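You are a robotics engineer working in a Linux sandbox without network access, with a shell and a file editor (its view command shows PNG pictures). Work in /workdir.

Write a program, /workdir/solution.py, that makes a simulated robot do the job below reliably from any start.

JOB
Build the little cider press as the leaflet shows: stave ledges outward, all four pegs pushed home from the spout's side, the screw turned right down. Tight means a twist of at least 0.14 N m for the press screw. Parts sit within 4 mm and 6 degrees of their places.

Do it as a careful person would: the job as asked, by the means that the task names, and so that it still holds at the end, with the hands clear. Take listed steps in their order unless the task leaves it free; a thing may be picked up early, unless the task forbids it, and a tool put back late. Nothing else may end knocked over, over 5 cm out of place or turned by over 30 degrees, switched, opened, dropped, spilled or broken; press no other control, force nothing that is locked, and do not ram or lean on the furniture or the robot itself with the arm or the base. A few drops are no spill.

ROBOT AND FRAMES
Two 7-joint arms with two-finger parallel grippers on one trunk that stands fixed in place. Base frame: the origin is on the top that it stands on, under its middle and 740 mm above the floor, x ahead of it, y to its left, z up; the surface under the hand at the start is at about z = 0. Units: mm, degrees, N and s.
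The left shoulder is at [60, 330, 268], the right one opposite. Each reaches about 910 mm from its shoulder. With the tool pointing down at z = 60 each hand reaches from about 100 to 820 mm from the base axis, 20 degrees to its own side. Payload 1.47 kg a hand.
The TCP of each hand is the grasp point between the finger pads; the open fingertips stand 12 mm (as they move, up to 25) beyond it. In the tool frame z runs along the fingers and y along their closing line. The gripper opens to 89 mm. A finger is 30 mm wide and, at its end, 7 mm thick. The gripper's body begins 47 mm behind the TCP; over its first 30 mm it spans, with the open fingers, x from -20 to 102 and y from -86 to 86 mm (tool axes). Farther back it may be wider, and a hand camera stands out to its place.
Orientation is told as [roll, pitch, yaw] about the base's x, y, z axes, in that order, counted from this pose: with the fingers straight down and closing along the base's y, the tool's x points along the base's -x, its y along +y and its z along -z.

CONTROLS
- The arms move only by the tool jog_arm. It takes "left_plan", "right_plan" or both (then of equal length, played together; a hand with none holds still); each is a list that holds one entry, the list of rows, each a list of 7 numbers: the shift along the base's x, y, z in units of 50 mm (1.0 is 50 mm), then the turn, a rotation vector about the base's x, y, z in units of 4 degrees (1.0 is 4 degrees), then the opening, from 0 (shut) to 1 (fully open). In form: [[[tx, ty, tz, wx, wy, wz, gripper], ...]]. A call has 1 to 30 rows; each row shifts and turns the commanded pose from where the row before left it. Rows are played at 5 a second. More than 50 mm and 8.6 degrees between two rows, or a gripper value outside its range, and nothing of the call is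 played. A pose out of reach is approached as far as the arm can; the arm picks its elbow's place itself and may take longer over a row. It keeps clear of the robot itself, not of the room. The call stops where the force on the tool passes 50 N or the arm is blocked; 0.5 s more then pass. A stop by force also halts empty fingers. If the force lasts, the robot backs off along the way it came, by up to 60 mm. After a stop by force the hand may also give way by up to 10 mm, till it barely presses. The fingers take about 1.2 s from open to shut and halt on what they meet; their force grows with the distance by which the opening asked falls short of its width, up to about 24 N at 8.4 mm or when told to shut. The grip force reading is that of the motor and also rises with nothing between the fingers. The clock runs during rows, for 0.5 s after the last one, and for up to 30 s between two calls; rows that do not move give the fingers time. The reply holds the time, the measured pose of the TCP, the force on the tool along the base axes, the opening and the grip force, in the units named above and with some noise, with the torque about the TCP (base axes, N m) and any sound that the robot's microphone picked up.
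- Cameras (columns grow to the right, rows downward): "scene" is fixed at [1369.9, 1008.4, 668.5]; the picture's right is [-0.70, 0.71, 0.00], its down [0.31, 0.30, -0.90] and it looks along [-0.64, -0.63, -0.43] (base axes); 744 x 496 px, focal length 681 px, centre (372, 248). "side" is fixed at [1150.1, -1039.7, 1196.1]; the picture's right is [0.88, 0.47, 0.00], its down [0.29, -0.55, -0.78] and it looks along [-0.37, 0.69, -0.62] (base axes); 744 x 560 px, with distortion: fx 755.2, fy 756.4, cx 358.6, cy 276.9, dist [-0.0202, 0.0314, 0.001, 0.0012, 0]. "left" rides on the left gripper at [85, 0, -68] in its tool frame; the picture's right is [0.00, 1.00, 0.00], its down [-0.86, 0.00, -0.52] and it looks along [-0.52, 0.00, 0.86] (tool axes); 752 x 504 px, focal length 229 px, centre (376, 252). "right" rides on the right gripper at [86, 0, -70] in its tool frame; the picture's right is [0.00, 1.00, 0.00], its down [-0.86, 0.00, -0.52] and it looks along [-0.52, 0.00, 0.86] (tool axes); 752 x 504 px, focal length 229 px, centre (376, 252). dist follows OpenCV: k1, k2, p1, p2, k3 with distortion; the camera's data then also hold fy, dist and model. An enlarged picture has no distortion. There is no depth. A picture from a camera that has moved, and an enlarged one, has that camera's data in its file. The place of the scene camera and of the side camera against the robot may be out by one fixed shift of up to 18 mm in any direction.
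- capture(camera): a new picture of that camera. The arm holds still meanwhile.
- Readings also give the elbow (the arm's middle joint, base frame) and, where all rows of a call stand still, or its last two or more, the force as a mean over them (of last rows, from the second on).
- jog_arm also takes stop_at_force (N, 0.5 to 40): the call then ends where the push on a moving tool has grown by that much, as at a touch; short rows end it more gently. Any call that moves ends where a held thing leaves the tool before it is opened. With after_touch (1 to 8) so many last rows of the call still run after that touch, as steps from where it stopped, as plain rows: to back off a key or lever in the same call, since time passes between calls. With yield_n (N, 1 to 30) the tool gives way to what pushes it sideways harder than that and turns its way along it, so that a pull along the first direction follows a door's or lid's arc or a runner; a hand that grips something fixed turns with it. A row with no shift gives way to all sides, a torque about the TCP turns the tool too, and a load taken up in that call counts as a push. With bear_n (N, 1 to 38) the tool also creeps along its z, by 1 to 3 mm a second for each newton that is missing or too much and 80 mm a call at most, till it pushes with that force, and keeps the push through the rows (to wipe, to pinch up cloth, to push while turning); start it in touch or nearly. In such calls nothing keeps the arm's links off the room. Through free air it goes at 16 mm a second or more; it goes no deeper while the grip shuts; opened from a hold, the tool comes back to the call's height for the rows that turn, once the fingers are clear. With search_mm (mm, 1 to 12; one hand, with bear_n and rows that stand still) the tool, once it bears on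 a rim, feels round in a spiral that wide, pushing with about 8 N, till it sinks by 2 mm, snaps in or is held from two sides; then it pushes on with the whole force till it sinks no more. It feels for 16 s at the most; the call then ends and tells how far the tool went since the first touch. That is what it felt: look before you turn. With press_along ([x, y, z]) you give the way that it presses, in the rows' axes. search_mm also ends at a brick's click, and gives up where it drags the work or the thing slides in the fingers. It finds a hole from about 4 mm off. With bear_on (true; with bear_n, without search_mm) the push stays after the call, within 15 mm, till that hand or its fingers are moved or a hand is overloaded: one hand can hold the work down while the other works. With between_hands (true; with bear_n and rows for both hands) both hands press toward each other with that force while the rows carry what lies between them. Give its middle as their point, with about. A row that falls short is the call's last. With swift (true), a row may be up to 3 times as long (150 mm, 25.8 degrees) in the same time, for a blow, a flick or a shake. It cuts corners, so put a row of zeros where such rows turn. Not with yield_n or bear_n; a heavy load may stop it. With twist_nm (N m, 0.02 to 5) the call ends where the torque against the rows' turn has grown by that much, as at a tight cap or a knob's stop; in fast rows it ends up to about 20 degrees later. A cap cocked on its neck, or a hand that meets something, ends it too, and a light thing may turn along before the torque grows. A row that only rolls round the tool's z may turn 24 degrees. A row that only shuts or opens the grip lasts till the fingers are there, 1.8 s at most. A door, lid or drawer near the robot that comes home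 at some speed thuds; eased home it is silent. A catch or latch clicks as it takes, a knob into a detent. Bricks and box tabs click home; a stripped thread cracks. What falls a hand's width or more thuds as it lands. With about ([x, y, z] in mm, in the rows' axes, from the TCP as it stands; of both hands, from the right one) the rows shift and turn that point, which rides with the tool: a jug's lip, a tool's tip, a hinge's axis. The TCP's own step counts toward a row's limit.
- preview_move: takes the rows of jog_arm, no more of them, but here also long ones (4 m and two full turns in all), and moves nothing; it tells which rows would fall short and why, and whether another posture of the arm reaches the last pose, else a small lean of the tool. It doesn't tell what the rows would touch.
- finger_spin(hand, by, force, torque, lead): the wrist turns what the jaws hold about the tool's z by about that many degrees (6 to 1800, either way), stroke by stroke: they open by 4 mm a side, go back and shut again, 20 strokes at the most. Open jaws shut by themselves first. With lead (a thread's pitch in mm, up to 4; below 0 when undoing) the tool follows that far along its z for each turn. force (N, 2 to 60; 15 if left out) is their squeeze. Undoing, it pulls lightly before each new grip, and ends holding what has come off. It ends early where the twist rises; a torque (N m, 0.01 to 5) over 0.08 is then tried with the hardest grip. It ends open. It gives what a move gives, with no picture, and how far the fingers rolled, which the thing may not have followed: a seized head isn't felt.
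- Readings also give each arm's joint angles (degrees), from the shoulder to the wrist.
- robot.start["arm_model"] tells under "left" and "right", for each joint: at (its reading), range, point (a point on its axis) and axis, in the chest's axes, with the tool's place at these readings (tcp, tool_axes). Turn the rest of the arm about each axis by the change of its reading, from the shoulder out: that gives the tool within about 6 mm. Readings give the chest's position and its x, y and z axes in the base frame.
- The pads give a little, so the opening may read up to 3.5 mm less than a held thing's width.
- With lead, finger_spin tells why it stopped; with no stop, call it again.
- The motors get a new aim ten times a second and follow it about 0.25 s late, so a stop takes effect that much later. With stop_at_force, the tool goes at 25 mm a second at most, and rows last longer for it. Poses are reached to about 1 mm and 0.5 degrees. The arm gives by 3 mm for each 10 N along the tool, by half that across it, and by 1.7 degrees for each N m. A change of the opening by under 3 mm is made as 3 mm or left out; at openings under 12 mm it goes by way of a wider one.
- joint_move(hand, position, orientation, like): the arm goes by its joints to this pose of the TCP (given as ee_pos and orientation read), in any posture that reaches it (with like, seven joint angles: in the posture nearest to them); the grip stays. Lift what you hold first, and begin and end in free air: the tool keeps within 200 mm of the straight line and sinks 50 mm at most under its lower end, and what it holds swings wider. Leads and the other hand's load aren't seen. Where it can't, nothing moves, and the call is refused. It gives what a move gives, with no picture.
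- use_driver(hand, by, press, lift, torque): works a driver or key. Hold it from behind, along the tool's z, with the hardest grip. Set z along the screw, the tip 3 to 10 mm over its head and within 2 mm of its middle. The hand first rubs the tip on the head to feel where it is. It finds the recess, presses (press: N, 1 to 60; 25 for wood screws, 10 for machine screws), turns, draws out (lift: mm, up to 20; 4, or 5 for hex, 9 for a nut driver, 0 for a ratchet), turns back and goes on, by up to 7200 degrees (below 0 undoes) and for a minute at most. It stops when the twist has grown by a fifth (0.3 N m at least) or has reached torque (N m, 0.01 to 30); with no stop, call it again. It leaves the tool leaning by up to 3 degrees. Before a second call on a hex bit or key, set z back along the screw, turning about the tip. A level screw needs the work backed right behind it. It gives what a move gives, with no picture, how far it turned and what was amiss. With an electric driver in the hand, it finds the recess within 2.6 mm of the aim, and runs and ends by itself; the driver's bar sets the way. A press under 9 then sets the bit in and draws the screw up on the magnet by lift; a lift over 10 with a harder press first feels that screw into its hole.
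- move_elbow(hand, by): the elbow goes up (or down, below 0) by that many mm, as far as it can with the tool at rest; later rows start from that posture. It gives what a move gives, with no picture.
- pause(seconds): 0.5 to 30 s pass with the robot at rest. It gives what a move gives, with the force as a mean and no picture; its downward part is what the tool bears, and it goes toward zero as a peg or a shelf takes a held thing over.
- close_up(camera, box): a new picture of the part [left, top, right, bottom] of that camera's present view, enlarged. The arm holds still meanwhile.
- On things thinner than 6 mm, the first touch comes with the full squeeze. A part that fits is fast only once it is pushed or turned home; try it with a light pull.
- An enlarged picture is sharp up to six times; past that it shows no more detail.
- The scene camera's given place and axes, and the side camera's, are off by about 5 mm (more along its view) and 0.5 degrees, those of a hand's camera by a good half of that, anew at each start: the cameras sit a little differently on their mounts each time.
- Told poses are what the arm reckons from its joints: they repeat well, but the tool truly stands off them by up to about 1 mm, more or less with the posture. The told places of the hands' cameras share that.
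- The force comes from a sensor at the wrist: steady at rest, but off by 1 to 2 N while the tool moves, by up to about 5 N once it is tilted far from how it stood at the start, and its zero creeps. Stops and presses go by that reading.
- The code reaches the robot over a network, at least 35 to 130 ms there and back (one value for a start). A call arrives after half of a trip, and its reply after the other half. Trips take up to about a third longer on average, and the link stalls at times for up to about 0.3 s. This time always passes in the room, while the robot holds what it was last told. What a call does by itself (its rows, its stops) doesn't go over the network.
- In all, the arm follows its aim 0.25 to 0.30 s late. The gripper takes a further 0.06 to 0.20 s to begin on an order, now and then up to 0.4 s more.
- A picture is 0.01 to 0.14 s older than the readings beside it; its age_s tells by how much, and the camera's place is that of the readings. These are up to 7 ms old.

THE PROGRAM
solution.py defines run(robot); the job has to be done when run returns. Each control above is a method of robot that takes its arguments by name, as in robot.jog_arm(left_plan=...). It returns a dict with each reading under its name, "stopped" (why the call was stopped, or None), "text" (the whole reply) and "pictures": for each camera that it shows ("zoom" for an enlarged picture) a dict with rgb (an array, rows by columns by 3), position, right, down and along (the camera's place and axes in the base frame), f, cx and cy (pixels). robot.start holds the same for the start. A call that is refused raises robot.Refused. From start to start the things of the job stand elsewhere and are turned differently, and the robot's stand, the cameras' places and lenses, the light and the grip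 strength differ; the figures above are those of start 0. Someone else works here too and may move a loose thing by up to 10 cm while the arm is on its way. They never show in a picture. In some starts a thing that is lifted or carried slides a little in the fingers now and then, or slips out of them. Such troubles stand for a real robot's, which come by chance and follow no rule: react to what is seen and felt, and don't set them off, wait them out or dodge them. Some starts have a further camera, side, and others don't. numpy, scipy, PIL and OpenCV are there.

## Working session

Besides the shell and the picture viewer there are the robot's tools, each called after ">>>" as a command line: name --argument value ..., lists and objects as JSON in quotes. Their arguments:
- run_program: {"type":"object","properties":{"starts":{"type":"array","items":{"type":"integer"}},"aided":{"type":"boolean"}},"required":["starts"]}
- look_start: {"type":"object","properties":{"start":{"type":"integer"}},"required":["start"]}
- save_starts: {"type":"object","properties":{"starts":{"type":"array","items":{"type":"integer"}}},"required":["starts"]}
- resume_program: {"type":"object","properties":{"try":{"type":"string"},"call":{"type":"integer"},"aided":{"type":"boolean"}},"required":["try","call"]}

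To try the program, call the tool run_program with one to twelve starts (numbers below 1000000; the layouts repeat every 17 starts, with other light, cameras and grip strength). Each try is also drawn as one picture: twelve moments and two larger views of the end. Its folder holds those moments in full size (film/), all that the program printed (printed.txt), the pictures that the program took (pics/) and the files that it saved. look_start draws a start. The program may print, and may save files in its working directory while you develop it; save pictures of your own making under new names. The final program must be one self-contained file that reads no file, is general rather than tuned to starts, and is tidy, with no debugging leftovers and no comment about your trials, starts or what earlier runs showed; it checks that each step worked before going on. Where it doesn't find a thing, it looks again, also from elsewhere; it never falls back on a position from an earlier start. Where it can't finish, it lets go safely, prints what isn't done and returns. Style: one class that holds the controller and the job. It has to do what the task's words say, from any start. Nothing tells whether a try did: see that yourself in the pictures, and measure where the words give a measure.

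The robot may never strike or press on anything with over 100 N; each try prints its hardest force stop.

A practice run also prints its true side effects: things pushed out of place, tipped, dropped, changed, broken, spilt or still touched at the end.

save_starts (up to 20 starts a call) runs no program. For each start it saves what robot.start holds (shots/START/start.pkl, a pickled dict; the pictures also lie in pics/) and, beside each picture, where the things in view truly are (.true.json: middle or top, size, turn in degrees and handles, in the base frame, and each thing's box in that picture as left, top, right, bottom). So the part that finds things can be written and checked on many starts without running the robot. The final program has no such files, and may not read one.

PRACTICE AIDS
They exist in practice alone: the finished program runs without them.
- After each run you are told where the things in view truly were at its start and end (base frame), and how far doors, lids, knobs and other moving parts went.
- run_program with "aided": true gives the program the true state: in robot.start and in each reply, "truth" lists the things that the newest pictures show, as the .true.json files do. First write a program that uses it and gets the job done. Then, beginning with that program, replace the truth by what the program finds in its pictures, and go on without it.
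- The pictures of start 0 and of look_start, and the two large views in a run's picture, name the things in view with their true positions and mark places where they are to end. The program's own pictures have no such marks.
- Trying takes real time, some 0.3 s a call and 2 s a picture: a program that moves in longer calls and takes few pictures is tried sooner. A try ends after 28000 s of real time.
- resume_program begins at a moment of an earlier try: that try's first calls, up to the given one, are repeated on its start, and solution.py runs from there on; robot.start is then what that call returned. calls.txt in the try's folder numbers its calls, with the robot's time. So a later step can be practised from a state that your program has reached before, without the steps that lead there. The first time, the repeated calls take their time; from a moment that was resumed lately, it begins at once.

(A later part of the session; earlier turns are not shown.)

```bash
cd /workdir && cat src/a_geometry.py
```

```text
"""Builds the table cider press in the leaflet's order.

Parts are found by stereo from the hand cameras and measured by fitting their edges to
pictures. Poses are 4 x 4 matrices, lengths are in mm and angles in degrees.
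"""

import heapq
import itertools
from types import SimpleNamespace

import cv2
import numpy as np
from scipy import ndimage
from scipy.spatial import ConvexHull, cKDTree
from scipy.spatial.transform import Rotation

X, Y, Z = np.eye(3)


# ---------------------------------------------------------------------------- geometry

def unit(v):
    return v / np.maximum(np.linalg.norm(v, axis=-1, keepdims=True), 1e-9)


def shift(vector):
    pose = np.eye(4)
    pose[:3, 3] = vector
    return pose


def turn(rotvec, about=(0, 0, 0)):
    pose = np.eye(4)
    pose[:3, :3] = cv2.Rodrigues(np.radians(np.asarray(rotvec, float)))[0]
    pose[:3, 3] = about - pose[:3, :3] @ about
    return pose


def inverse(pose):
    return np.linalg.inv(pose)


def carry(pose, points):
    return np.asarray(points, float) @ pose[:3, :3].T + pose[:3, 3]


def turn_between(start, end):
    """The rotation vector, in base axes, that leads from one pose to another."""
    return Rotation.from_matrix(end[:3, :3] @ start[:3, :3].T).as_rotvec(degrees=True)


def angle_between(a, b):
    return float(np.degrees(np.arccos(np.clip(unit(a) @ unit(b), -1, 1))))


def heading(vector):
    return float(np.degrees(np.arctan2(vector[1], vector[0])))


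def level(angle):
    """The level unit vector with that heading."""
    return turn(angle * Z)[:3, 0]


def box(x0, x1, y0, y1, z0, z1):
    return np.array(list(itertools.product((x0, x1), (y0, y1), (z0, z1))), float)


def rectangle(x0, x1, y0, y1, z):
    return np.array([[x0, y0, z], [x1, y0, z], [x1, y1, z], [x0, y1, z]], float)


def lathe(profile, sides=32, axis=2):
    """Corners of a turned body; the profile lists (radius, place along the axis)."""
    angles = (np.arange(sides) + 0.5) * 2 * np.pi / sides
    circle = np.c_[np.cos(angles), np.sin(angles)] * 2 / (1 + np.cos(np.pi / sides))
    points = np.concatenate([np.c_[r * circle, np.full(sides, z)] for r, z in profile])
    return np.roll(points, axis - 2, axis=1)


def extrude(profile, half_width):
    return np.array([[x, y, z] for x, z in profile for y in (-half_width, half_width)], float)


# ------------------------------------------------------------------------------ shapes

def edge_samples(a, b, normal, other_normal, smooth, step):
    """Rows of (point, tangent, the two face normals, whether it shows only in outline)."""
    count = max(1, round(np.linalg.norm(b - a) / step))
    return [np.r_[a + (k + 0.5) / count * (b - a), unit(b - a), normal, other_normal, smooth]
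            for k in range(count)]


def make_shape(solids, outlines=(), plain=(), step=3.0):
    """A shape of convex solids, of outlines and of plain solids whose edges are not used.

    An outline is (corners, normal); a normal of 1 or -1 points away from or towards the z axis.
    """
    rng = np.random.default_rng(0)
    rows, planes, skins = [], [], []
    for index, corners in enumerate([*solids, *plain]):
        hull = ConvexHull(corners)
        normals = hull.equations[:, :3]
        planes.append(np.unique(hull.equations.round(5), axis=0))
        a, b, c = corners[hull.simplices].transpose(1, 0, 2)
        areas = np.linalg.norm(np.cross(b - a, c - a), axis=1)
        faces = rng.choice(len(areas), int(hull.area / step ** 2) + 1, p=areas / areas.sum())
        weights = rng.dirichlet(np.ones(3), len(faces))
        skins.append(np.c_[np.einsum("nk,nkd->nd", weights, corners[hull.simplices[faces]]),
                           normals[faces]])
        if index >= len(solids):
            continue
        for face, (triangle, neighbours) in enumerate(zip(hull.simplices, hull.neighbors)):
            for corner, neighbour in enumerate(neighbours):
                flatness = normals[face] @ normals[neighbour]
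                if neighbour > face and flatness < 0.99995:
                    rows += edge_samples(*corners[np.delete(triangle, corner)], normals[face],
                                         normals[neighbour], flatness > 0.96, step)
    for corners, normal in outlines:
        for a, b in zip(corners, np.roll(corners, -1, axis=0)):
            facing = normal if np.ndim(normal) else normal * unit((a + b) * [1, 1, 0])
            rows += edge_samples(a, b, facing, facing, False, step)
    rows, skin = np.array(rows), np.concatenate(skins)
    shape = SimpleNamespace(planes=planes)
    inside = lambda u, v: depth_inside(shape, rows[:, :3] + u * rows[:, 6:9] + v * rows[:, 9:12]) > 0.05
    flush = (inside(0.5, -0.5) | inside(-0.5, 0.5)) & ~inside(0.5, 0.5)
    rows = rows[(depth_inside(shape, rows[:, :3]) < 0.2) & ~(flush & (rows[:, 12] == 0)
                                                            & (rows[:, 6:9] != rows[:, 9:12]).any(1))]
    skin = skin[depth_inside(shape, skin[:, :3] + 0.3 * skin[:, 3:]) < 0]
    shape.points, shape.tangents = rows[:, :3], rows[:, 3:6]
    shape.normals, shape.smooth = rows[:, 6:12].reshape(-1, 2, 3), rows[:, 12] > 0
    shape.skin, shape.skin_normals = skin[:, :3], skin[:, 3:]
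    shape.cloud = np.r_[shape.skin, shape.points[~shape.smooth]]
    shape.middle = (shape.cloud.min(0) + shape.cloud.max(0)) / 2
    shape.radius = np.linalg.norm(shape.cloud - shape.middle, axis=1).max()
    return shape


def depth_inside(shape, points):
    """How deep each point lies in the shape; below zero, about how far outside it is."""
    return np.max([-(points @ p[:, :3].T + p[:, 3]).max(1) for p in shape.planes], axis=0)


def hidden(shape, eye, points):
    """Which of the points the shape hides from the eye, all in the shape's frame."""
    result = np.zeros(len(points), bool)
    for planes in shape.planes:
        near = points @ planes[:, :3].T + planes[:, 3] + 0.3
        slope = planes[:, :3] @ eye + planes[:, 3] + 0.3 - near
        crossing = -near / np.where(abs(slope) < 1e-9, 1e-9, slope)
        enters = np.where(slope < 0, crossing, 0).max(1, initial=0)
        result |= enters < np.where(slope >= 0, crossing, 1).min(1, initial=1)
    return result


def visible_edges(shape, eye):
    facing = np.einsum("nd,nkd->nk", unit(eye - shape.points), shape.normals)
    index = np.nonzero(np.where(shape.smooth, facing.prod(1) < 0, facing.max(1) > 0.05))[0]
    return index[~hidden(shape, eye, shape.points[index])]


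def mortises(top, hole_height):
    """Outlines of the two mortises and their peg holes, in the bed or the crossbeam."""
    outlines = []
    for x in (-118, 118):
        outlines.append((rectangle(x - 14.4, x + 14.4, -8.4, 8.4, top), Z))
        outlines += [(lathe([(4.6, 24 * side)], 12, 1) + [x, 0, hole_height], side * Y)
                     for side in (-1, 1)]
    return outlines


def bed_shape():
    """Origin under the tray's middle, x along the beam, the spout towards -y."""
    slots = [(carry(turn(36 * k * Z), rectangle(46, 58, -14, 14, 68)), Z) for k in range(10)]
    rings = [(lathe([ring], 96), Z) for ring in ((88, 72), (85, 72), (70, 68))]
    spout = [(rectangle(x - 1, x + 1, -107, -88, 66), Z) for x in (-11, 11)]
    return make_shape(
        [box(-145, 145, -24, 24, 14, 50), box(48, 84, -85, 85, 0, 14), box(-84, -48, -85, 85, 0, 14)],
        slots + rings + spout + mortises(50, 35),
        [lathe([(87.5, 50), (87.5, 68)]), box(-12, 12, -107, -85, 52, 60)])


def stave_shape():
    """Origin in the middle of the foot, the ledge towards +x."""
    body = [(-4, 0), (4, 0), (5.5, 3), (5.5, 80), (-5.5, 80), (-5.5, 3)]
    head = [(-5.5, 80), (2, 80), (2, 91), (-2.8, 96), (-5.5, 96)]
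    return make_shape([extrude(body, 13.5), extrude(head, 13.5)], step=2.0)


def hoop_shape():
    """Origin in the middle of the lower rim, the lugs along y."""
    piece = np.array([r * level(a) + z * Z for r in (55.9, 58.5) for a in (-7.5, 7.5) for z in (0, 16)])
    rims = [(lathe([ring], 96), normal)
            for ring, normal in (((55.5, 16), Z), ((58.5, 16), Z), ((55.5, 0), -1), ((58.5, 0), 1))]
    return make_shape([box(-3.8, 3.8, 58.5, 82, 0, 16), box(-3.8, 3.8, -82, -58.5, 0, 16)], rims,
                      [carry(turn(15 * k * Z), piece) for k in range(24)])


def plate_shape():
    """Origin in the middle of the underside."""
    return make_shape([lathe([(44, 0), (44, 14)], 64), lathe([(15, 14), (15, 104)])])


def upright_shape():
    """Origin in the middle of the lower end, the holes along y, the tapered tenon on top."""
    holes = [(lathe([(5, 8 * side)], 16, 1) + height * Z, side * Y)
             for side in (-1, 1) for height in (13, 189)]
    top = np.r_[box(-14, 14, -8, 8, 174, 196), rectangle(-12, 12, -6, 6, 202)]
    return make_shape([box(-17.7, 17.7, -14.7, 14.7, 28, 174), box(-14, 14, -8, 8, 0, 28), top],
                      holes, step=2.5)


def beam_shape():
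    """Origin in the middle of the underside, x along the beam."""
    return make_shape([box(-145, 145, -24, 24, 0, 30), lathe([(20, 30), (20, 33), (13, 38.5)])],
                      mortises(30, 15) + [(lathe([(7, 38.5)], 16), Z)])


def peg_shape():
    """Origin under the head, z towards the tip."""
    return make_shape([lathe([(8, -18.5), (8, 0)], 24), lathe([(4.3, 0), (4.3, 46), (2.2, 54)], 24)],
                      step=1.5)


def screw_shape():
    """Origin on top of the hub, x along the bar, the tip towards -z."""
    solids = [lathe([(12, -22), (12, -2), (10, 0)]), lathe([(6.5, -57), (6.5, -22)], 24),
              lathe([(4, -104), (5.7, -102), (5.7, -57)], 24)]
    for side in (-1, 1):
        for profile in ([(5, 12), (5, 37)], [(7.5, 37), (7.5, 44), (4.5, 47)]):
            solids.append(lathe([(r, side * x) for r, x in profile], 24, 0) - 11 * Z)
    return make_shape(solids, step=2.0)


def finger_shape(side):
    """Origin in the middle of the pad's front edge, axes as the tool's."""
    return make_shape([box(-15, 15, 2.1 * side, 7.2 * side, -37, -1), box(-14.5, 14.5, 0, 2.1 * side, -36, -1.8),
                       box(-9.5, 9.5, 7.2 * side, 13.2 * side, -37, -13)], step=1.5)


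def kind(shape, tone, rests, fallen, aside, lean, twins, lookalikes):
    """A kind of part and its colour.

    rests, fallen and aside list turns: how it usually rests, how else it may lie, and how it
    may be put down. lean tells how far it may be off plumb when it stands. twins are the spins
    that leave it the same, lookalikes the turns that nearly do.
    """
    turns = lambda rotvecs: [turn(rotvec) for rotvec in rotvecs]
    return SimpleNamespace(shape=shape, tone=tone, rests=turns(rests), fallen=turns(fallen), aside=turns(aside),
                           lean=lean, twins=turns(angle * Z for angle in twins),
                           lookalikes=[turn(rotvec, shape.middle * Z) for rotvec in lookalikes])


STANDING, ON_FACE, ON_BACK, ON_SIDE = 0 * Z, 90 * Y, -90 * Y, 90 * X
LEANING = [angle * axis for angle in (30, 60) for axis in (X, Y)]
KINDS = {
    "bed": kind(bed_shape(), "any", [STANDING], [], [], 0.05, [0], [36 * k * Z for k in range(1, 10)]),
    "plate": kind(plate_shape(), "any", [STANDING], [20 * Y, 108 * Y], [STANDING], 1, range(0, 360, 15), []),
    "beam": kind(beam_shape(), "light", [STANDING], [ON_SIDE, 20 * Y, 20 * X], [STANDING], 4, [0, 180], []),
    "upright": kind(upright_shape(), "light", [STANDING, ON_FACE, ON_SIDE, 68 * Y, 68 * X], LEANING,
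                    [ON_FACE, ON_SIDE], 0.2, [0, 180], [90 * Z, 180 * X]),
    "stave": kind(stave_shape(), "light", [STANDING], [ON_FACE, ON_BACK, ON_SIDE, *LEANING],
                  [STANDING, ON_FACE, ON_BACK], 0.2, [0], [180 * Z, 180 * X, 180 * Y]),
    "hoop": kind(hoop_shape(), "dark", [STANDING], [20 * X, 20 * Y], [STANDING], 1, [0, 180],
                 [10 * k * Z for k in range(1, 18)]),
    "screw": kind(screw_shape(), "dark", [STANDING], [ON_SIDE, 60 * X], [ON_SIDE], 0.5, [0, 180], []),
    "peg": kind(peg_shape(), "dark", [ON_FACE], [60 * Y, 120 * Y], [ON_FACE], 1, [0], []),
}
FINGERS = {side: finger_shape(side) for side in (-1, 1)}


def make_part(name, pose, shape=None):
    """A part; while it is in a hand, its pose is given in that tool's frame."""
    return SimpleNamespace(name=name, shape=shape or KINDS[name].shape, pose=pose, hand=None,
                           seat=None)


def middle(part):
    return carry(part.pose, part.shape.middle)
```

```bash
cd /workdir && cat src/b_vision.py src/c_finding.py
```

```text
# ------------------------------------------------------------------------------- views

def make_view(picture, camera, tools=None, mount=None):
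    """A picture with its camera's pose; tools holds the tool poses when it was taken."""
    u, _, vt = np.linalg.svd(np.array([picture["right"], picture["down"], picture["along"]]).T)
    told = shift(picture["position"])
    told[:3, :3] = u @ vt
    lens = np.array([[picture["f"], 0, picture["cx"] - 0.5],
                     [0, picture["f"], picture["cy"] - 0.5], [0, 0, 1]])
    image = cv2.GaussianBlur(np.asarray(picture["rgb"], np.float32), (0, 0), 0.7)
    return SimpleNamespace(camera=camera, told=told, pose=told if mount is None else told @ mount,
                           lens=lens, image=image, tools=tools)


def project(view, points):
    """Pixel positions of points, and their depths."""
    seen = (points - view.pose[:3, 3]) @ view.pose[:3, :3] @ view.lens.T
    return seen[..., :2] / np.maximum(seen[..., 2:], 1.0), seen[..., 2]


def in_frame(view, pixels, depths, border=4):
    height, width = view.image.shape[:2]
    return ((pixels > border) & (pixels < [width - border, height - border])).all(-1) & (depths > 20)


def pose_in(view, part):
    return view.tools[part.hand] @ part.pose if part.hand else part.pose


def edges_in(view, part, others=()):
    """The part's edge samples that the view should show: their indices and base positions."""
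    pose, eye = pose_in(view, part), view.pose[:3, 3]
    index = visible_edges(part.shape, carry(inverse(pose), eye))
    points = carry(pose, part.shape.points[index])
    shown = in_frame(view, *project(view, points))
    for other in others:
        if other is part or not shown.any():
            continue
        back = inverse(pose_in(view, other))
        own, own_eye = carry(back, points), carry(back, eye)
        rays = unit(own - own_eye)
        near = shown & (np.linalg.norm(np.cross(rays, other.shape.middle - own_eye), axis=1)
                        < other.shape.radius)
        shown[near] = ~hidden(other.shape, own_eye, own[near])
    return index[shown], points[shown]


def match_edges(view, points, tangents, reach):
    """Looks across each edge sample, within about reach pixels, for an edge in the picture.

    Returns the directions looked along, the offsets found (pixels) and their weights.
    """
    pixels = project(view, points)[0]
    along = unit(project(view, points + 0.1 * tangents)[0] - pixels)
    across = np.c_[-along[:, 1], along[:, 0]]
    half = np.ceil(max(3, 2.5 * reach))
    offsets = np.arange(-half - 1, half + 1.01, 0.5)
    profile = 0
    for slide in (-1.5, 0, 1.5):
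        where = ((pixels + slide * along)[:, None] + offsets[:, None] * across[:, None]).astype(np.float32)
        profile = profile + cv2.remap(view.image, where, None, cv2.INTER_LINEAR,
                                      borderMode=cv2.BORDER_REPLICATE) / 3
    change, offsets = profile[:, 4:] - profile[:, :-4], offsets[2:-2]
    slope = np.linalg.norm(change, axis=2)
    contrast = np.linalg.norm(change / (profile[:, 4:] + profile[:, :-4] + 30), axis=2)
    peak = np.zeros(slope.shape, bool)
    peak[:, 1:-1] = (slope[:, 1:-1] >= slope[:, :-2]) & (slope[:, 1:-1] > slope[:, 2:])
    merit = (peak * (contrast > 0.012) * contrast / (contrast + 0.05)
             * np.exp(-0.5 * (offsets / reach) ** 2))
    rows, best = np.arange(len(points)), merit.argmax(1).clip(1, len(offsets) - 2)
    before, at, after = (slope[rows, best + k] for k in (-1, 0, 1))
    refinement = 0.25 * (before - after) / np.minimum(before - 2 * at + after, -1e-9)
    return across, offsets[best] + refinement.clip(-0.5, 0.5), merit[rows, best]


def edge_residuals(view, part, index, reach):
    """Per sample: base position, the direction (per mm) it is measured in, error (mm), weight."""
    pose = pose_in(view, part)
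    points = carry(pose, part.shape.points[index])
    pixels, depths = project(view, points)
    scale = view.lens[0, 0] / np.median(depths)
    across, offsets, weights = match_edges(view, points, part.shape.tangents[index] @ pose[:3, :3].T,
                                           max(reach * scale, 0.8))
    gradients = np.stack([((project(view, points + 0.01 * axis)[0] - pixels) * across).sum(1)
                          for axis in np.eye(3)], 1) / (0.01 * scale)
    return points, gradients, offsets / scale, weights


def edge_matches(part, views, others):
    """For each edge sample that the views should show, how well they do, from 0 to 1."""
    shown = [(view, edges_in(view, part, others)[0]) for view in views]
    return np.concatenate([[]] + [edge_residuals(view, part, index, 0.6)[3] for view, index in shown if len(index)])


def support(part, views, others=()):
    """How well, on average, the pictures show the part's edges where its pose puts them."""
    matches = edge_matches(part, views, others)
    return matches.sum() / (len(matches) + 20)


def evidence(part, views, others=()):
    """How many more of the part's edges show than would by chance; compares rival poses."""
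    return (edge_matches(part, views, others) - 0.3).sum()


def small_motion(step):
    return shift(step[:3]) @ turn(step[3:])


def pivot(part):
    """The frame that a part's errors are told in: its middle, or the pads that hold it."""
    return shift(14 * Z) if part.hand else part.pose @ shift(part.shape.middle)


def fit(views, parts, reaches, others=(), cameras=()):
    """Moves parts, and corrects cameras, until model edges lie on the pictures' edges.

    parts lists (part, slack) and cameras lists (views, slack); the views of one entry share
    one correction. A slack gives the expected error in own axes: three shifts, three turns.
    """
    slack = np.maximum(np.array([s for _, s in [*parts, *cameras]], float).ravel(), 1e-4)
    moved = np.zeros(len(slack))
    blockers = [part for part, _ in parts] + list(others)
    shown = {}
    for round_, reach in enumerate(reaches):
        jacobians, errors, weights = [], [], []
        for (v, view), (p, (part, _)) in itertools.product(enumerate(views), enumerate(parts)):
            if round_ % 3 == 0:
                shown[v, p] = edges_in(view, part, blockers)[0]
            if not len(shown[v, p]):
                continue
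            points, gradients, error, weight = edge_residuals(view, part, shown[v, p], reach)
            jacobian = np.zeros((len(points), len(slack)))
            frames = [(p, view.tools[part.hand] @ pivot(part) if part.hand else pivot(part), 1)]
            frames += [(len(parts) + c, view.pose, -1) for c, (group, _) in enumerate(cameras)
                       if any(view is member for member in group)]
            for column, frame, sign in frames:
                turning = np.radians(np.cross(points - frame[:3, 3], gradients))
                jacobian[:, 6 * column:6 * column + 6] = sign * np.c_[gradients @ frame[:3, :3],
                                                                      turning @ frame[:3, :3]]
            jacobians.append(jacobian)
            errors.append(error)
            weights.append(weight)
        if not jacobians:
            return
        jacobian, error, weight = (np.concatenate(x) for x in (jacobians, errors, weights))
        step = np.zeros(len(slack))
        for _ in range(5):
            robust = weight / (0.3 + reach) ** 2 / (1 + ((error - jacobian @ step) / (0.6 * reach)) ** 2)
            step = np.linalg.solve(jacobian.T @ (jacobian * robust[:, None]) + np.diag(slack ** -2),
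                                   jacobian.T @ (robust * error) - moved / slack ** 2)
        moved += step
        for (part, _), own in zip(parts, step.reshape(-1, 6)):
            part.pose = pivot(part) @ small_motion(own) @ inverse(pivot(part)) @ part.pose
        for (group, _), own in zip(cameras, step.reshape(-1, 6)[len(parts):]):
            for view in group:
                view.pose = view.pose @ small_motion(own)


# ------------------------------------------------------------------------------ stereo

def smooth_costs(costs, step_cost=0.12, jump_cost=1.6):
    """Semi-global matching along rows and columns."""
    total = np.zeros_like(costs)
    for axis in (0, 1):
        lines, sums = np.ascontiguousarray(np.moveaxis(costs, axis, 0)), np.moveaxis(total, axis, 0)
        for order in (range(len(lines)), reversed(range(len(lines)))):
            path = np.zeros_like(lines[0])
            for k in order:
                best = np.minimum(path, jump_cost)
                np.minimum(best[:, 1:], path[:, :-1] + step_cost, out=best[:, 1:])
                np.minimum(best[:, :-1], path[:, 1:] + step_cost, out=best[:, :-1])
                path = best + lines[k]
                sums[k] += path
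                path -= path.min(1, keepdims=True)
    return total


def stereo(views, top=285.0, levels=120):
    """Points seen in the first view, by sweeping level planes through all the views.

    Each point comes with its colour and with whether it is sure and lies on an edge.
    """
    first = views[0]
    eye, size = first.pose[:3, 3], first.image.shape[1::-1]
    greys = [np.log(view.image @ np.float32([0.35, 0.45, 0.2]) + 12) for view in views]
    details = [cv2.GaussianBlur(g, (0, 0), 0.6) - cv2.GaussianBlur(g, (0, 0), 2.2) for g in greys]
    halve = lambda image: cv2.resize(image, (size[0] // 2, size[1] // 2), interpolation=cv2.INTER_AREA)
    pool = lambda image: cv2.blur(halve(image), (3, 3))
    back = first.pose[:3, :3] @ np.linalg.inv(first.lens)
    nearness = np.linspace(1 / (eye[2] + 15), 1 / (eye[2] - top), levels)
    energy, costs = pool(details[0] ** 2), []
    for plane in [1 / (eye[2] + 740), *nearness]:
        mismatch = []
        for view, detail in zip(views[1:], details[1:]):
            warp = (view.lens @ view.pose[:3, :3].T
                    @ (np.eye(3) - np.outer(eye - view.pose[:3, 3], plane * Z)) @ back)
            seen = cv2.warpPerspective(detail, warp, size, flags=cv2.INTER_LINEAR | cv2.WARP_INVERSE_MAP)
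            mismatch.append(1 - (2 * pool(seen * details[0]) + 4e-5) / (energy + pool(seen ** 2) + 1e-4))
        costs.append(0.3 * (np.minimum(mismatch[0], mismatch[2]) + np.minimum(mismatch[1], mismatch[3]))
                     + 0.1 * sum(mismatch))
    costs = np.stack(costs, -1)
    total = smooth_costs(costs)
    best = total.argmin(-1)
    within, best = (best > 1) & (best < levels), best.clip(2, levels - 1)
    before, at, after = (np.take_along_axis(costs, best[..., None] + k, -1)[..., 0] for k in (-1, 0, 1))
    exact = best - 1 + np.clip(0.5 * (before - after) / np.maximum(before - 2 * at + after, 1e-6), -0.7, 0.7)
    drop = 1 / (nearness[0] + exact * (nearness[1] - nearness[0]))
    rows, columns = np.indices(best.shape)
    rays = np.stack([2 * columns + 0.5, 2 * rows + 0.5, np.ones(best.shape)], -1) @ back.T
    points = eye - rays * (drop / rays[..., 2])[..., None]
    sure = within & (cv2.blur(at, (3, 3)) < 0.5)
    cv2.filterSpeckles(patches := np.where(sure, best, 0).astype(np.int16), 0, 40, 2)
    tones = np.uint8(np.clip(45 * np.log(cv2.GaussianBlur(first.image, (0, 0), 0.8) + 12), 0, 255))
    edge = halve(cv2.Canny(tones, 7, 14, L2gradient=True)) > 0
    return SimpleNamespace(view=first, views=views, points=points, sure=patches > 0, edge=edge,
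                           colours=halve(first.image))


# ----------------------------------------------------------------------- finding parts

def level_scan(scan):
    """Shifts a scan made with an uncorrected camera so that the table lies at z = 0."""
    heights = scan.points[..., 2][scan.sure]
    counts, bounds = np.histogram(heights, np.arange(-15, 16))
    table = bounds[ndimage.gaussian_filter1d(counts * 1.0, 1.5).argmax()] + 0.5
    scan.points = scan.points - table * Z
    return -table


def tone_mask(scan, tone):
    """Where the picture has the colour of a dark or a light part, judged against the table."""
    table = np.median(scan.colours[scan.sure & (abs(scan.points[..., 2]) < 4)], axis=0)
    ratio = np.log((scan.colours + 8) / (table + 8))
    brightness, redness = ratio[..., :2].mean(-1), ratio[..., 0] - ratio[..., 1]
    if tone == "dark":
        return (brightness < -0.95) | ((brightness < -0.6) & (redness > -0.05))
    if tone == "light":
        return (brightness > -0.8) & (abs(redness) < 0.17)
    return np.ones(brightness.shape, bool)


def edge_maps(scan, bins=8):
    """Per direction, how near each pixel of the scan is to a clear edge that runs that way."""
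    image = np.log(scan.view.image + 15)
    dx, dy = cv2.Sobel(image, -1, 1, 0, scale=0.25), cv2.Sobel(image, -1, 0, 1, scale=0.25)
    maps = []
    for angle in np.arange(bins) * np.pi / bins:
        across = np.linalg.norm(dy * np.cos(angle) - dx * np.sin(angle), axis=2)
        along = np.linalg.norm(dx * np.cos(angle) + dy * np.sin(angle), axis=2)
        clear = cv2.GaussianBlur(np.maximum(across - 1.5 * along, 0), (0, 0), 0.8)
        near = cv2.GaussianBlur(cv2.dilate(clear / (clear + 0.12), np.ones((2, 2))), (0, 0), 1.3)
        maps.append(cv2.resize(near, scan.sure.shape[::-1], interpolation=cv2.INTER_AREA))
    return np.array(maps)


def make_scan(views):
    """A stereo scan with its edge maps; new marks where a part may be sought."""
    scan = stereo(views)
    scan.edges, scan.new = edge_maps(scan), np.ones(scan.sure.shape, bool)
    return scan


def likeness(scan, wanted, shape, poses, count):
    """How well many poses of a shape agree with a scan's depths, colours and edges."""
    eye, (height, width) = scan.view.pose[:3, 3], scan.sure.shape
    rotations, places = poses[:, :3, :3], poses[:, :3, 3]
    lens = np.diag([0.5, 0.5, 1]) @ scan.view.lens @ scan.view.pose[:3, :3].T
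    to_image = np.float32(lens @ rotations).transpose(0, 2, 1)
    origin = np.float32((places - eye) @ lens.T)[:, None]
    towards_eye = np.float32(unit(np.einsum("nd,ndk->nk", eye - places, rotations) - shape.middle))
    depths = np.float32(np.where(scan.sure, (scan.points - eye) @ lens[2], np.nan))

    def look_up(points):
        seen = np.float32(points) @ to_image + origin
        pixels = seen[..., :2] / seen[..., 2:]
        column, row = np.int32(pixels + 0.25).transpose(2, 0, 1)
        inside = (column > 0) & (column < width) & (row > 0) & (row < height)
        row, column = row * inside, column * inside
        return pixels, (row, column), inside, depths[row, column] - seen[..., 2]

    rng = np.random.default_rng(1)
    some = rng.permutation(len(shape.skin))[:count]
    _, where, inside, behind = look_up(shape.skin[some])
    facing = np.maximum(towards_eye @ np.float32(shape.skin_normals[some]).T, 0)
    closeness = 1 / (1 + (behind / 7) ** 2)
    agrees = np.nan_to_num(np.where(behind < 0, closeness, 1.6 * closeness - 0.6), nan=0.25)
    agrees = np.where(wanted[where], agrees, np.minimum(agrees, 0) - 0.3 * ~(behind < -8))
    skin = (agrees * facing * inside).sum(1) / facing.sum(1)

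    some = np.concatenate([visible_edges(shape, shape.middle + 400 * direction)
                           for direction in towards_eye[rng.choice(len(poses), 5)]])
    some = rng.permutation(np.unique(some))[:count]
    pixels, where, inside, behind = look_up(shape.points[some])
    along = look_up(shape.points[some] + shape.tangents[some])[0] - pixels
    direction = np.int32(np.arctan2(along[..., 1], along[..., 0]) * 8 / np.pi + 16.5) % 8
    facing = np.einsum("nd,mkd->knm", towards_eye, np.float32(shape.normals[some]))
    shown = np.where(shape.smooth[some], abs(facing.mean(0)) < 0.3, facing.max(0) > 0.1)
    found = scan.edges[(direction, *where)] * np.nan_to_num(1 / (1 + (behind / 15) ** 2), nan=0.3)
    return skin + 2 * (found * shown * inside).sum(1) / (shown.sum(1) + 3)


def distinct(poses, scores, shape, limit, share=1):
    """The best poses; at most share of them, turned differently, lie at one place."""
    order = np.argsort(-scores)
    middles = poses[:, :3, 3] + poses[:, :3, :3] @ shape.middle
    crowd, kept = np.zeros(len(poses)), []
    while len(order) and len(kept) < limit:
        kept.append(order[0])
        near = order[np.linalg.norm(middles[order] - middles[order[0]], axis=1) < 12]
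        alike = np.linalg.norm(poses[near, :3, :3] - poses[order[0], :3, :3], axis=(1, 2)) < 0.15
        crowd[near] += 1 + share * alike
        order = order[crowd[order] < share]
    return poses[kept], scores[kept]


def propose(scan, name, wanted, rest, rng, limit):
    """Likely poses of a part in one way of resting, by a random search that narrows down."""
    shape, lookalikes = KINDS[name].shape, KINDS[name].lookalikes
    anchors = scan.points[wanted & scan.sure & scan.new & (scan.points[..., 2] > 6)]
    if len(anchors) < 20:
        return []
    tops = shape.skin[shape.skin_normals @ rest[2, :3] > 0.45]
    poses = np.tile(rest, (40000, 1, 1))
    poses[:, :3, :3] = Rotation.from_rotvec(rng.uniform(0, 7, (len(poses), 1)) * Z).as_matrix() @ rest[:3, :3]
    poses[:, :3, 3] = (rng.choice(anchors, len(poses))
                       - np.einsum("nij,nj->ni", poses[:, :3, :3], rng.choice(tops, len(poses))))
    underside = poses[:, 2, 3] + (shape.cloud @ rest[2, :3]).min()
    poses = poses[(underside > -8) & (underside < 75)]
    if len(poses) < 20:
        return []
    scores = likeness(scan, wanted, shape, poses, 50)
    levers = np.maximum((shape.cloud @ rest[:3, :3].T).std(0), 3)
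    tipping = 0.5 if rest[2, 2] < 0.99 else KINDS[name].lean / 8
    sway = np.array([tipping, tipping, 1]) / np.hypot(levers[:2].max(), [levers[2], levers[2], levers[:2].min()])
    spins = np.array([np.eye(4)] * (2 * len(lookalikes) + 1) + [t for t in lookalikes if t[2, 2] > 0])
    for chains, spread in ((12, 7), (10, 6), (8, 4), (6, 4), (4, 3), (3, 2), (2, 2), (2, 1.2), (1, 0.8)):
        best, _ = distinct(poses, scores, shape, chains * limit, (chains + 1) // 2)
        tries = 240 // chains
        poses = np.repeat(best, tries, axis=0) @ rng.choice(spins, len(best) * tries)
        sizes = spread * rng.uniform(0.1, 1.2, (len(poses), 1))
        middles = poses[:, :3, 3] + poses[:, :3, :3] @ shape.middle
        middles += rng.normal(size=middles.shape) * sizes * [1, 1, 0.5]
        turns = Rotation.from_rotvec(rng.normal(size=middles.shape) * sizes * sway).as_matrix()
        poses[:, :3, :3] = turns @ poses[:, :3, :3]
        poses[:, :3, 3] = middles - poses[:, :3, :3] @ shape.middle
        poses[::tries] = best
        scores = likeness(scan, wanted, shape, poses, 400 // min(chains, 3))
        winners = scores.reshape(-1, tries).argmax(1) + np.arange(0, len(scores), tries)
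        poses, scores = poses[winners], scores[winners]
    return list(zip(*distinct(poses, scores, shape, limit)))


def unexplained(scan, parts, margin=3.5):
    """Where the scan shows something other than the given parts."""
    result = np.ones(scan.sure.shape, bool)
    for part in parts:
        near = np.linalg.norm(scan.points - middle(part), axis=-1) < part.shape.radius + 2 * margin
        result[near] &= depth_inside(part.shape, carry(inverse(part.pose), scan.points[near])) < -margin
    return result


def overlap(part, other):
    """Whether two parts would pass through each other."""
    if np.linalg.norm(middle(part) - middle(other)) > part.shape.radius + other.shape.radius:
        return False
    return any((depth_inside(a.shape, carry(inverse(a.pose) @ b.pose, b.shape.skin[::5])) > -0.5).mean() > 0.12
               for a, b in ((part, other), (other, part)))


def slack_of(part, size=1.0):
    """How far a first guess of the part's pose may be out; round parts are not spun."""
    tilt = KINDS[part.name].lean if part.pose[2, 2] > 0.995 else 4
    return size * np.array([3, 3, 3, tilt, tilt, 0 if part.name in ("peg", "plate") else 6])


def best_of(part, poses, slack, views, others, reaches):
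    """Fits the part from each of the poses and keeps the best; returns its support."""
    others = [other for other in others if other is not part]
    rivals = [SimpleNamespace(**{**vars(part), "pose": pose}) for pose in poses]
    for rival in rivals:
        fit(views, [(rival, slack)], reaches, others)
    best = max(rivals, key=lambda rival: evidence(rival, views, others))
    part.pose = best.pose
    return support(best, views, others)


def best_lookalike(part, views, others, reaches=(1.5, 1, 0.7, 0.5)):
    """Gives the part the pose, of those that look alike, that the pictures support best."""
    others = [other for other in others if other is not part]
    poses = [part.pose @ t for t in KINDS[part.name].lookalikes]
    poses = [pose for pose in poses if pose[2, 2] > -0.95]
    poses.sort(key=lambda pose: -evidence(make_part(part.name, pose), views, others))
    return best_of(part, [part.pose] + poses[:2], slack_of(part, 0.5), views, others, reaches)


def covers(part, other):
    """Whether some of the part lies over the other."""
    upper, lower = (carry(p.pose, p.shape.cloud[::3]) for p in (part, other))
    distances, nearest = cKDTree(lower[:, :2]).query(upper[:, :2], distance_upper_bound=2)
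    over = np.isfinite(distances)
    return over.sum() > 8 and np.median(upper[over, 2] - lower[nearest[over], 2]) > 0


def find(scans, name, count, known, rng, rounds=(False, False, True, True)):
    """Up to count parts of a kind that the scans show besides the known parts.

    Each of the rounds tells whether the part is also sought as if it had fallen.
    """
    found = []
    views = [view for scan in scans for view in scan.views]
    for fallen in rounds:
        candidates = []
        for scan in scans:
            wanted = tone_mask(scan, KINDS[name].tone) & unexplained(scan, known + found)
            for rest in KINDS[name].rests + fallen * KINDS[name].fallen:
                candidates += propose(scan, name, wanted, rest, rng, count - len(found) + 2)
        checked = []
        for pose, score in sorted(candidates, key=lambda c: -c[1])[:3 * (count - len(found)) + 3]:
            part = make_part(name, pose)
            if score < 0.7 or any(overlap(part, other) for other in known + found):
                continue
            fit(views, [(part, slack_of(part))], (3, 2, 1.5, 1, 0.7, 0.5), known + found)
            part.score, part.support = score, support(part, views, known + found)
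            checked.append(part)
        for part in sorted(checked, key=lambda p: -p.support - 0.2 * p.score):
            if len(found) < count and not any(overlap(part, other) for other in known + found):
                part.support = best_lookalike(part, views, known + found)
                if part.support > 0.3:
                    found.append(part)
        if len(found) == count:
            break
    return found
```

```bash
cd /workdir && cat src/d_arm.py; cat dev.py devrun.py cfg.json; cat tools.py; cat show.py; cat lg
```

```text
# ------------------------------------------------------------------- arms and grippers

DOWN = np.diag([-1.0, 1, -1, 1])
FULL_GAP = 89.0
BODY_BOXES = [[-27, -53, -80, 27, 53, -47], [-40, -55, -230, 40, 55, -80],
              [-60, -17, -125, -30, 17, -79], [35, -17, -135, 111, 17, -65]]
FINGER_BOXES = np.array([[-15, 0, -37, 15, 7.2, -1], [-10, 0, -37, 10, 13.2, -13], [-15, 0, -52, 15, 16, -37],
                         [-11, 0, -85, 11, 34, -47], [-11, 0, -85, 11, 52, -60]])
LINK_RADIUS = 55


def pose_of(reading, hand):
    pose = shift(reading[hand + "_ee_pos"])
    pose[:3, :3] = Rotation.from_euler("xyz", reading[hand + "_orientation"], degrees=True).as_matrix()
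    return pose @ DOWN


def pointing_down(position, yaw, pitch=0):
    return shift(position) @ turn(yaw * Z) @ turn(pitch * Y) @ DOWN


def between(start, end, share):
    """The pose that far along the straight way from one pose to another."""
    pose = turn(share * turn_between(start, end), start[:3, 3]) @ start
    return shift(share * (end[:3, 3] - start[:3, 3])) @ pose


def make_arm(start, hand):
    """An arm's joints and state: its commanded pose (aim) and gap, and its camera's mount."""
    model, tool = start["arm_model"][hand], pose_of(start, hand)
    chest, home = shift(start["chest position"]), shift(model["tcp"])
    chest[:3, :3], home[:3, :3] = np.transpose(start["chest axes"]), np.transpose(model["tool_axes"])
    limits = np.transpose(model["range"]) + [[9], [-9]]
    limits[0, 3] = 36
    view = make_view(start["pictures"][hand], hand)
    return SimpleNamespace(hand=hand, zero=np.array(model["at"]), limits=limits, home=chest @ home,
                           points=carry(chest, model["point"]), axes=unit(model["axis"] @ chest[:3, :3].T),
                           aim=tool, gap=FULL_GAP, parked=False, mount=np.eye(4),
                           camera=inverse(tool) @ view.told, lens=view.lens, size=np.array(view.image.shape[1::-1]))


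def joints_at(arm, angles):
    """The tool's pose, and a point on each joint's axis and that axis, at these angles."""
    pose, points, axes = np.eye(4), [], []
    for point, axis, change in zip(arm.points, arm.axes, angles - arm.zero):
        points.append(pose[:3, :3] @ point + pose[:3, 3])
        axes.append(pose[:3, :3] @ axis)
        pose = pose @ turn(change * axis, point)
    return pose @ arm.home, np.array(points), np.array(axes)


def solve_joints(arm, pose, angles):
    """Joint angles near the given ones that reach the pose with the elbow up, or None."""
    for round_ in range(50):
        tool, points, axes = joints_at(arm, angles)
        error = np.r_[(pose[:3, 3] - tool[:3, 3]) / 300, cv2.Rodrigues(pose[:3, :3] @ tool[:3, :3].T)[0].ravel()]
        if round_ > 8 and np.linalg.norm(error) < 2e-3:
            return angles
        jacobian = np.c_[np.cross(axes, tool[:3, 3] - points) / 300, axes].T
        undo = jacobian.T @ np.linalg.inv(jacobian @ jacobian.T + 1e-4 * np.eye(6))
        comfort = (angles.clip(*(arm.limits + [[15], [-15]])) - angles) * 0.5 - angles * [0, 0, 0.3, 0, 0.05, 0, 0]
        step = np.degrees(undo @ error) + (np.eye(7) - undo @ jacobian) @ comfort * (round_ < 20)
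        angles = np.clip(angles + step * min(1, 25 / (abs(step).max() + 1e-9)), *arm.limits)
    return None


def postures(arm, poses):
    """Joint angles for each of the poses, such that straight moves join them, or None."""
    wrists = np.array([carry(pose, -247 * Z) for pose in poses]) - arm.points[0]
    if np.linalg.norm(wrists, axis=1).max() > 725:
        return None
    azimuth, sense = heading(wrists[0]), np.sign(arm.axes[0, 2])
    roll = heading(poses[0][:3, 0] - poses[0][:3, 2] * poses[0][2, 0]) - azimuth
    for extra in (0, -120, 120):
        angles = np.array([sense * azimuth, 10, 0, 90, 0, 80, (extra - sense * roll + 180) % 360 - 180])
        found = []
        for pose in poses:
            angles = solve_joints(arm, pose, angles)
            if angles is None or abs(angles[2]) > 60 or (found and abs(angles - found[-1]).max() > 70):
                break
            found.append(angles)
        else:
            return found
    return None


def fingertip(gap):
    """How far the fingertips stand beyond the TCP."""
    return np.sqrt(55 ** 2 - (gap / 2 - 9) ** 2) - 29.9


def gripper_boxes(gap):
    """Rows of (lower corner, upper corner) in the tool frame, for the side where y is positive."""
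    return np.r_[FINGER_BOXES + np.tile([0, gap / 2, fingertip(gap)], 2), BODY_BOXES]


def lowest_point(tool, gap):
    """The height of the gripper's lowest corner."""
    boxes, up = gripper_boxes(gap), tool[2, :3] * [1, -np.sign(tool[2, 1]), 1]
    return tool[2, 3] + np.minimum(boxes[:, :3] * up, boxes[:, 3:] * up).sum(1).min()


def gripper_clearance(tool, gap, points, rank=0, enough=40.0):
    """The distance from the gripper to the nearest point, or to the nearest but rank."""
    own = (points - tool[:3, 3]) @ tool[:3, :3]
    own[:, 1] = abs(own[:, 1])
    own = own[(abs(own - [25, 0, -102]) < np.array([86, 97, 128]) + enough).all(1)]
    if len(own) <= rank:
        return enough
    boxes = gripper_boxes(gap)[:, None]
    beyond = np.maximum(boxes[..., :3] - own, own - boxes[..., 3:])
    distances = (np.linalg.norm(beyond.clip(0), axis=2) + beyond.max(2).clip(None, 0)).min(0)
    return min(np.partition(distances, rank)[rank], enough)


def link_clearance(arm, angles, tree):
    """The distance from the arm's links to the table and to the points in the tree."""
    tool, points, _ = joints_at(arm, angles)
    corners = np.array([points[2], points[3], points[4], carry(tool, -247 * Z), carry(tool, -190 * Z)])
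    samples = np.linspace(corners[:-1], corners[1:], 6).reshape(-1, 3)
    return min(tree.query(samples, distance_upper_bound=120)[0].min(), samples[:, 2].min()) - LINK_RADIUS


def rows_through(start, poses, gap, step, sweep=8.0):
    """Rows for jog_arm that lead through the poses, at most step mm and sweep degrees each."""
    rows = []
    for end in poses:
        way, angle = end[:3, 3] - start[:3, 3], turn_between(start, end)
        count = int(np.ceil(max(np.linalg.norm(way) / step, np.linalg.norm(angle) / sweep, 0.5)))
        rows += [np.r_[way / 50 / count, angle / 4 / count, gap / FULL_GAP].tolist()] * count
        start = end
    return rows


# ------------------------------------------------------------------------------- grips

def grips_at(point, closing, width, tilts, depths, cost=0.0):
    """Grips on a point of a part, from above its top and tilted about the closing line.

    tilts maps angles to their costs; a depth is how far the fingertips pass the point, and the
    first is the best. A grip's pose is the tool's, in the part's frame.
    """
    grips = []
    for side, (tilt, tilt_cost), depth in itertools.product((1, -1), tilts.items(), depths):
        for towards in {tilt, -tilt}:
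            z = turn(towards * closing)[:3, :3] @ -Z
            pose = shift(point + (depth - fingertip(width)) * z)
            pose[:3, :3] = np.transpose([np.cross(side * closing, z), side * closing, z])
            grips.append(SimpleNamespace(pose=pose, width=width,
                                         cost=cost + tilt_cost + 0.4 * abs(depth - depths[0])))
    return grips


def round_grips(point, width, tilts, depths, cost=0.0):
    return [grip for angle in range(0, 180, 15)
            for grip in grips_at(point, level(angle), width, tilts, depths, cost)]


ANY_TILT = {45: 9, 60: 9, 75: 9, 90: 9, 110: 10, 135: 11, 180: 11}
GRIPS = {
    "stave": grips_at(76 * Z, X, 11, {0: 0}, [10, 2])
    + grips_at(62 * Z, X, 11, {45: 6, 60: 6, 75: 6, 90: 7}, [10, 6, 2])
    + grips_at(62 * Z, Y, 27, {60: 7, 75: 6, 90: 7}, [4, 2, 0, -2, -4])
    + [grip for z in (15, 45, 80) for closing, width, depths in ((X, 11, [10, 4]), (Y, 27, [4, 0]))
       for grip in grips_at(z * Z, closing, width, ANY_TILT, depths)],
    "hoop": [grip for y in (-77, 77) for grip in grips_at(y * Y + 8 * Z, X, 7.6, {0: 0, 20: 3}, [6, 3, 0])]
    + [grip for a in range(0, 360, 30) for grip in grips_at(57.5 * level(a) + 8 * Z, level(a), 5, {0: 9}, [6, 2])],
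    "plate": round_grips(88 * Z, 30, {0: 0, 30: 4}, [14])
    + round_grips(80 * Z, 30, {45: 6, 60: 7, 90: 8}, [12, 6]),
    "upright": [grip for closing, width in ((Y, 30), (X, 36)) for grip in
                grips_at(162 * Z, closing, width, {0: 0}, [6], 0.2 * (width - 30))
                + grips_at(150 * Z, closing, width, {30: 3, 45: 4, 60: 5}, [8, 4, 0])
                + grips_at(120 * Z, closing, width, {60: 6, 75: 6, 90: 6}, [12, 8, 4], 1)
                + grips_at(101 * Z, closing, width, {75: 6, 90: 5, 105: 6, 130: 8}, [12, 8, 4])],
    "beam": [grip for x in (0, -12, 12) for grip in
             grips_at(x * X + 15 * Z, Y, 48, {0: 0, 20: 3}, [9, 4], 0.3 * abs(x))],
    "screw": grips_at(-11 * Z, Y, 24, {0: 0, 45: 6, 60: 7}, [9, 5])
    + grips_at(-40 * Z, X, 13, {75: 8, 90: 8}, [7, 5, 3]),
    "peg": grips_at(-9 * Z, Y, 16, {90: 0, 100: 0.5, 105: 0.7, 110: 1, 120: 3}, [6, 4, 2, 0])
    + grips_at(-9 * Z, Y, 16, {0: 8, 45: 8}, [8, 4]) + grips_at(20 * Z, Y, 8.6, ANY_TILT, [5, 3]),
}
# ---- development harness (appended to the program)
import pickle, os, sys, traceback, time, json, copy
import warnings; warnings.simplefilter('ignore')
np.set_printoptions(precision=2,suppress=True,linewidth=200)
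CFG=json.load(open('/workdir/cfg.json'))
def eul(T): return np.round(T[:3,3],1).tolist(),np.round(Rotation.from_matrix(T[:3,:3]).as_euler('ZYX',degrees=True),1).tolist()
def dif(A,B):
    D=inverse(A)@B; return np.r_[D[:3,3],Rotation.from_matrix(D[:3,:3]).as_rotvec(degrees=True)].round(2)
class Counted:
    def __init__(s,r,n=0): s.r=r; s.n=n; s.start=r.start; s.Refused=r.Refused; s.log=open('log.txt','a'); s.tag=''
    def __getattr__(s,k):
        def f(**kw):
            s.n+=1
            try: out=getattr(s.r,k)(**kw)
            except s.Refused as e: print(s.n,k,'REFUSED',e,file=s.log,flush=True); raise
            h=kw.get('hand') or ('left' if 'left_plan' in kw else 'right')
            if 'clock' in out and h+'_ee_pos' in out:
                ex=[l[:170] for l in out['text'].split('\n') if not l.startswith(('left_','right_','clock','chest','left joints','right joints','stops so far'))]
                print(s.n,k[:5],h[0],out['clock'],out[h+'_ee_pos'],out[h+'_orientation'],'F',out.get(h+'_mean force',out[h+'_ft_force']),'T',out[h+'_ft_torque'],'g',out[h+'_finger_gap'],ex or '',file=s.log,flush=True)
            return out
        return f
SEATS=[s for v in STEPS.values() for s in v]
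def say(b,*a): print(b.robot.n,*a); print('#',*a,file=b.robot.log,flush=True)
def save_state(b,tag):
    st={k:v for k,v in b.__dict__.items() if k not in('robot','parts','reading')}
    st['parts']=[{**p.__dict__,'shape':None,'seat':next((i for i,s in enumerate(SEATS) if s is p.seat),None)} for p in b.parts]
    st['reading']={k:v for k,v in b.reading.items() if k!='pictures'}; st['n']=b.robot.n
    pickle.dump(st,open(f'state{b.robot.n}.pkl','wb')); print('#state',b.robot.n,tag,file=b.robot.log,flush=True)
def load_state(cls,robot,path):
    st=pickle.load(open(path,'rb')); b=cls.__new__(cls); n=st.pop('n'); b.trail=None; b.__dict__.update(st); b.robot=Counted(robot,n) if robot else None
    b.parts=[SimpleNamespace(**{**p,'shape':KINDS[p['name']].shape,'seat':None if p['seat'] is None else SEATS[p['seat']]}) for p in st['parts']]
    return b
_fit=fit; FITS=[]
def keep(b,views,parts,tag):
    """store views and the state for offline study"""
    V=[{**v.__dict__,'image':cv2.imencode('.png',v.raw)[1],'raw':None} for v in views]
    pickle.dump((V,parts),open(f'fit{b.robot.n:04d}_{tag}.pkl','wb'))
_mv=make_view
def make_view(picture,*a,**k):
    v=_mv(picture,*a,**k); v.raw=np.asarray(picture['rgb'],np.uint8); return v
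def pack(p): return (p.name,p.pose.copy(),p.hand)
class Dev(PressBuilder):
    pass
exec(open('/workdir/devrun.py').read())
B=None
def L(*a): print('#',*a,file=B.robot.log,flush=True)
def snap(views,parts,others,who):
    keep(B,views,([(p.name,a,p.hand,p.pose.copy()) for p,a in parts],[pack(o) for o in others]),who)
    L(' fit',who,*[f'{p.name} {dif(a,p.pose)} s{support(p,views,list(others)):.2f}' for p,a in parts])
_bl=best_lookalike
def best_lookalike(part,views,others,*a):
    r=_bl(part,views,others,*a)
    if sys._getframe(1).f_code.co_name=='inspect': snap(views,[(part,B.exp)],others,'inspect')
    return r
class Dev(PressBuilder):
    def inspect(s,arm,part,grip):
        s.exp=part.pose; L('inspect',part.name,eul(part.pose),arm.hand,'grip',eul(grip.pose),grip.width); return super().inspect(arm,part,grip)
    def measure_held(s,arm,part,host,views):
        P=[(p,p.pose) for p in (part,host) if p]
        try: super().measure_held(arm,part,host,views)
        finally: snap(views,P,s.blockers(arm),'held')
    def sits(s,arm,part,seat,views):
        a=part.pose; r=super().sits(arm,part,seat,views); snap(views,[(part,a)],s.blockers(arm),'sits'); L(' sits',r,'off',dif(s.seated(seat),part.pose),'missing',round(s.missing,1)); return r
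    def put(s,c,part):
        L('put',part.name,c.arm.hand,'cost',round(c.cost,1),[i for i,x in enumerate(SEATS) if x is c.seat] or eul(c.seat.pose)); super().put(c,part)
    def survey_again(s,spot):
        t=time.time(); old=list(s.parts); super().survey_again(spot)
        say(s,'survey_again',spot.round(),'new',[(p.name,eul(p.pose),round(p.support,2)) for p in s.parts if not any(p is o for o in old)],'missing',s.missing_parts(),round(time.time()-t))
    def scan(s,arm,position):
        sc=super().scan(arm,position); keep(s,sc.views,([],[pack(p) for p in s.parts]),'scan'); return sc
    def set_aside(s,part,seats): say(s,'aside',part.name); super().set_aside(part,seats)
    def survey(s):
        if not s.parts:
            t=time.time(); super().survey(); say(s,'survey',round(time.time()-t),[round(float(a.quality),2) for a in s.arms.values()],s.missing_parts())
    def work(s):
        save_state(s,[p.name for p in s.parts if p.seat][-1:])
        if sum(p.seat is not None for p in s.parts)>=CFG.get('parts',99): return False
        try: return super().work()
        except Exception as e: L('EXC',e); print(s.robot.n,end=' '); raise
if os.path.exists('/workdir/devx.py'): exec(open('/workdir/devx.py').read())
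def run(robot):
    global B
    t=time.time()
    if robot.start['clock']==0: B=Dev(Counted(robot))
    else: B=load_state(Dev,robot,CFG['state'])
    try: B.build()
    except Exception: traceback.print_exc(limit=-3,file=sys.stdout)
    save_state(B,'end'); print('placed',sum(p.seat is not None for p in B.parts),'real',round(time.time()-t))
{"state":"/workdir/runs/017_start68/state336.pkl"}
import numpy as np, cv2, pickle, json, glob, os
from PIL import Image
def montage(ims, cols, out, scale=1.0):
    ims=[cv2.resize(i,None,fx=scale,fy=scale,interpolation=cv2.INTER_AREA if scale<1 else cv2.INTER_CUBIC) if scale!=1 else i for i in ims]
    h=max(i.shape[0] for i in ims); w=max(i.shape[1] for i in ims)
    rows=(len(ims)+cols-1)//cols
    M=np.zeros((rows*h,cols*w,3),np.uint8)
    for k,i in enumerate(ims):
        r,c=divmod(k,cols); M[r*h:r*h+i.shape[0],c*w:c*w+i.shape[1]]=i
    Image.fromarray(M).save(out)
def start(n): return pickle.load(open(f'/workdir/shots/{n}/start.pkl','rb'))
def survey(n):
    L=pickle.load(open(glob.glob(f'/workdir/runs/01[01]_start{34+n}/log.pkl')[0],'rb'))
    for l in L: l['rgb']=cv2.imdecode(l['rgb'],1)
    return L
def truth(n):
    T={}
    for f in glob.glob(f'/workdir/shots/{n%17}/pics/*.true.json'):
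        for t in json.load(open(f))['things']: T[(t['name'],tuple(t['centre']))]=t
    return list(T.values())
def overlay(view,parts,others=(),gamma=.75,colors=None):
    import press as p
    im=(255*(np.clip(view.image,0,255)/255.)**gamma).astype(np.uint8).copy()
    for k,part in enumerate(parts):
        P=p.edges_in(view,part,list(parts)+list(others))[1]
        for u in p.project(view,P)[0]: cv2.circle(im,tuple(int(round(x*16)) for x in u),11,(0,255,255) if colors is None else colors[k],-1,cv2.LINE_AA,4)
    return im
def heat(z): return np.ascontiguousarray(cv2.applyColorMap(np.clip((z+15)*255/140,0,255).astype(np.uint8),cv2.COLORMAP_TURBO)[...,::-1])
def loadfit(path):
    import press as p
    from types import SimpleNamespace as NS
    V,(P,O)=pickle.load(open(glob.glob('/workdir/runs/'+path)[0],'rb'))
    views=[NS(**{**v,'image':cv2.GaussianBlur(cv2.imdecode(v['image'],1).astype(np.float32),(0,0),.7)}) for v in V]
    def mk(name,pose,hand):
        q=p.make_part(name,pose,p.FINGERS[1 if pose[1,3]>0 else -1] if name=='finger' else None); q.hand=hand; return q
    parts=[mk(n,b,h) for n,a,h,b in P]
    for q,x in zip(parts,P): q.before=x[1]
    others=[mk(*o) for o in O if not any(o[0]==q.name and np.allclose(o[1],q.pose) for q in parts)]
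    return views,parts,others
from tools import *
from press import *
import sys
ims=[]
for f in sys.argv[1:]:
    V,P,O=loadfit(f); ims+=[overlay(V[-1],P,O)]
montage(ims,2,'tmp/m1.png',.8)
#!/bin/bash
# lg RUN FROM TO : compact call log
awk -v a=$2 -v b=$3 '/^[0-9]/{n=$1} n>=a&&n<=b' runs/$1*/log.txt | sed -e 's/np.float64//g' -e 's/jog_a //' -e 's/, /,/g' -e 's/the force on the tool changed by as much as was asked.*/F/' -e 's/stopped in row/row/' -e 's/ (right hand)//;s/ (left hand)//' -e 's/  */ /g' | cut -c1-${4:-170}
```

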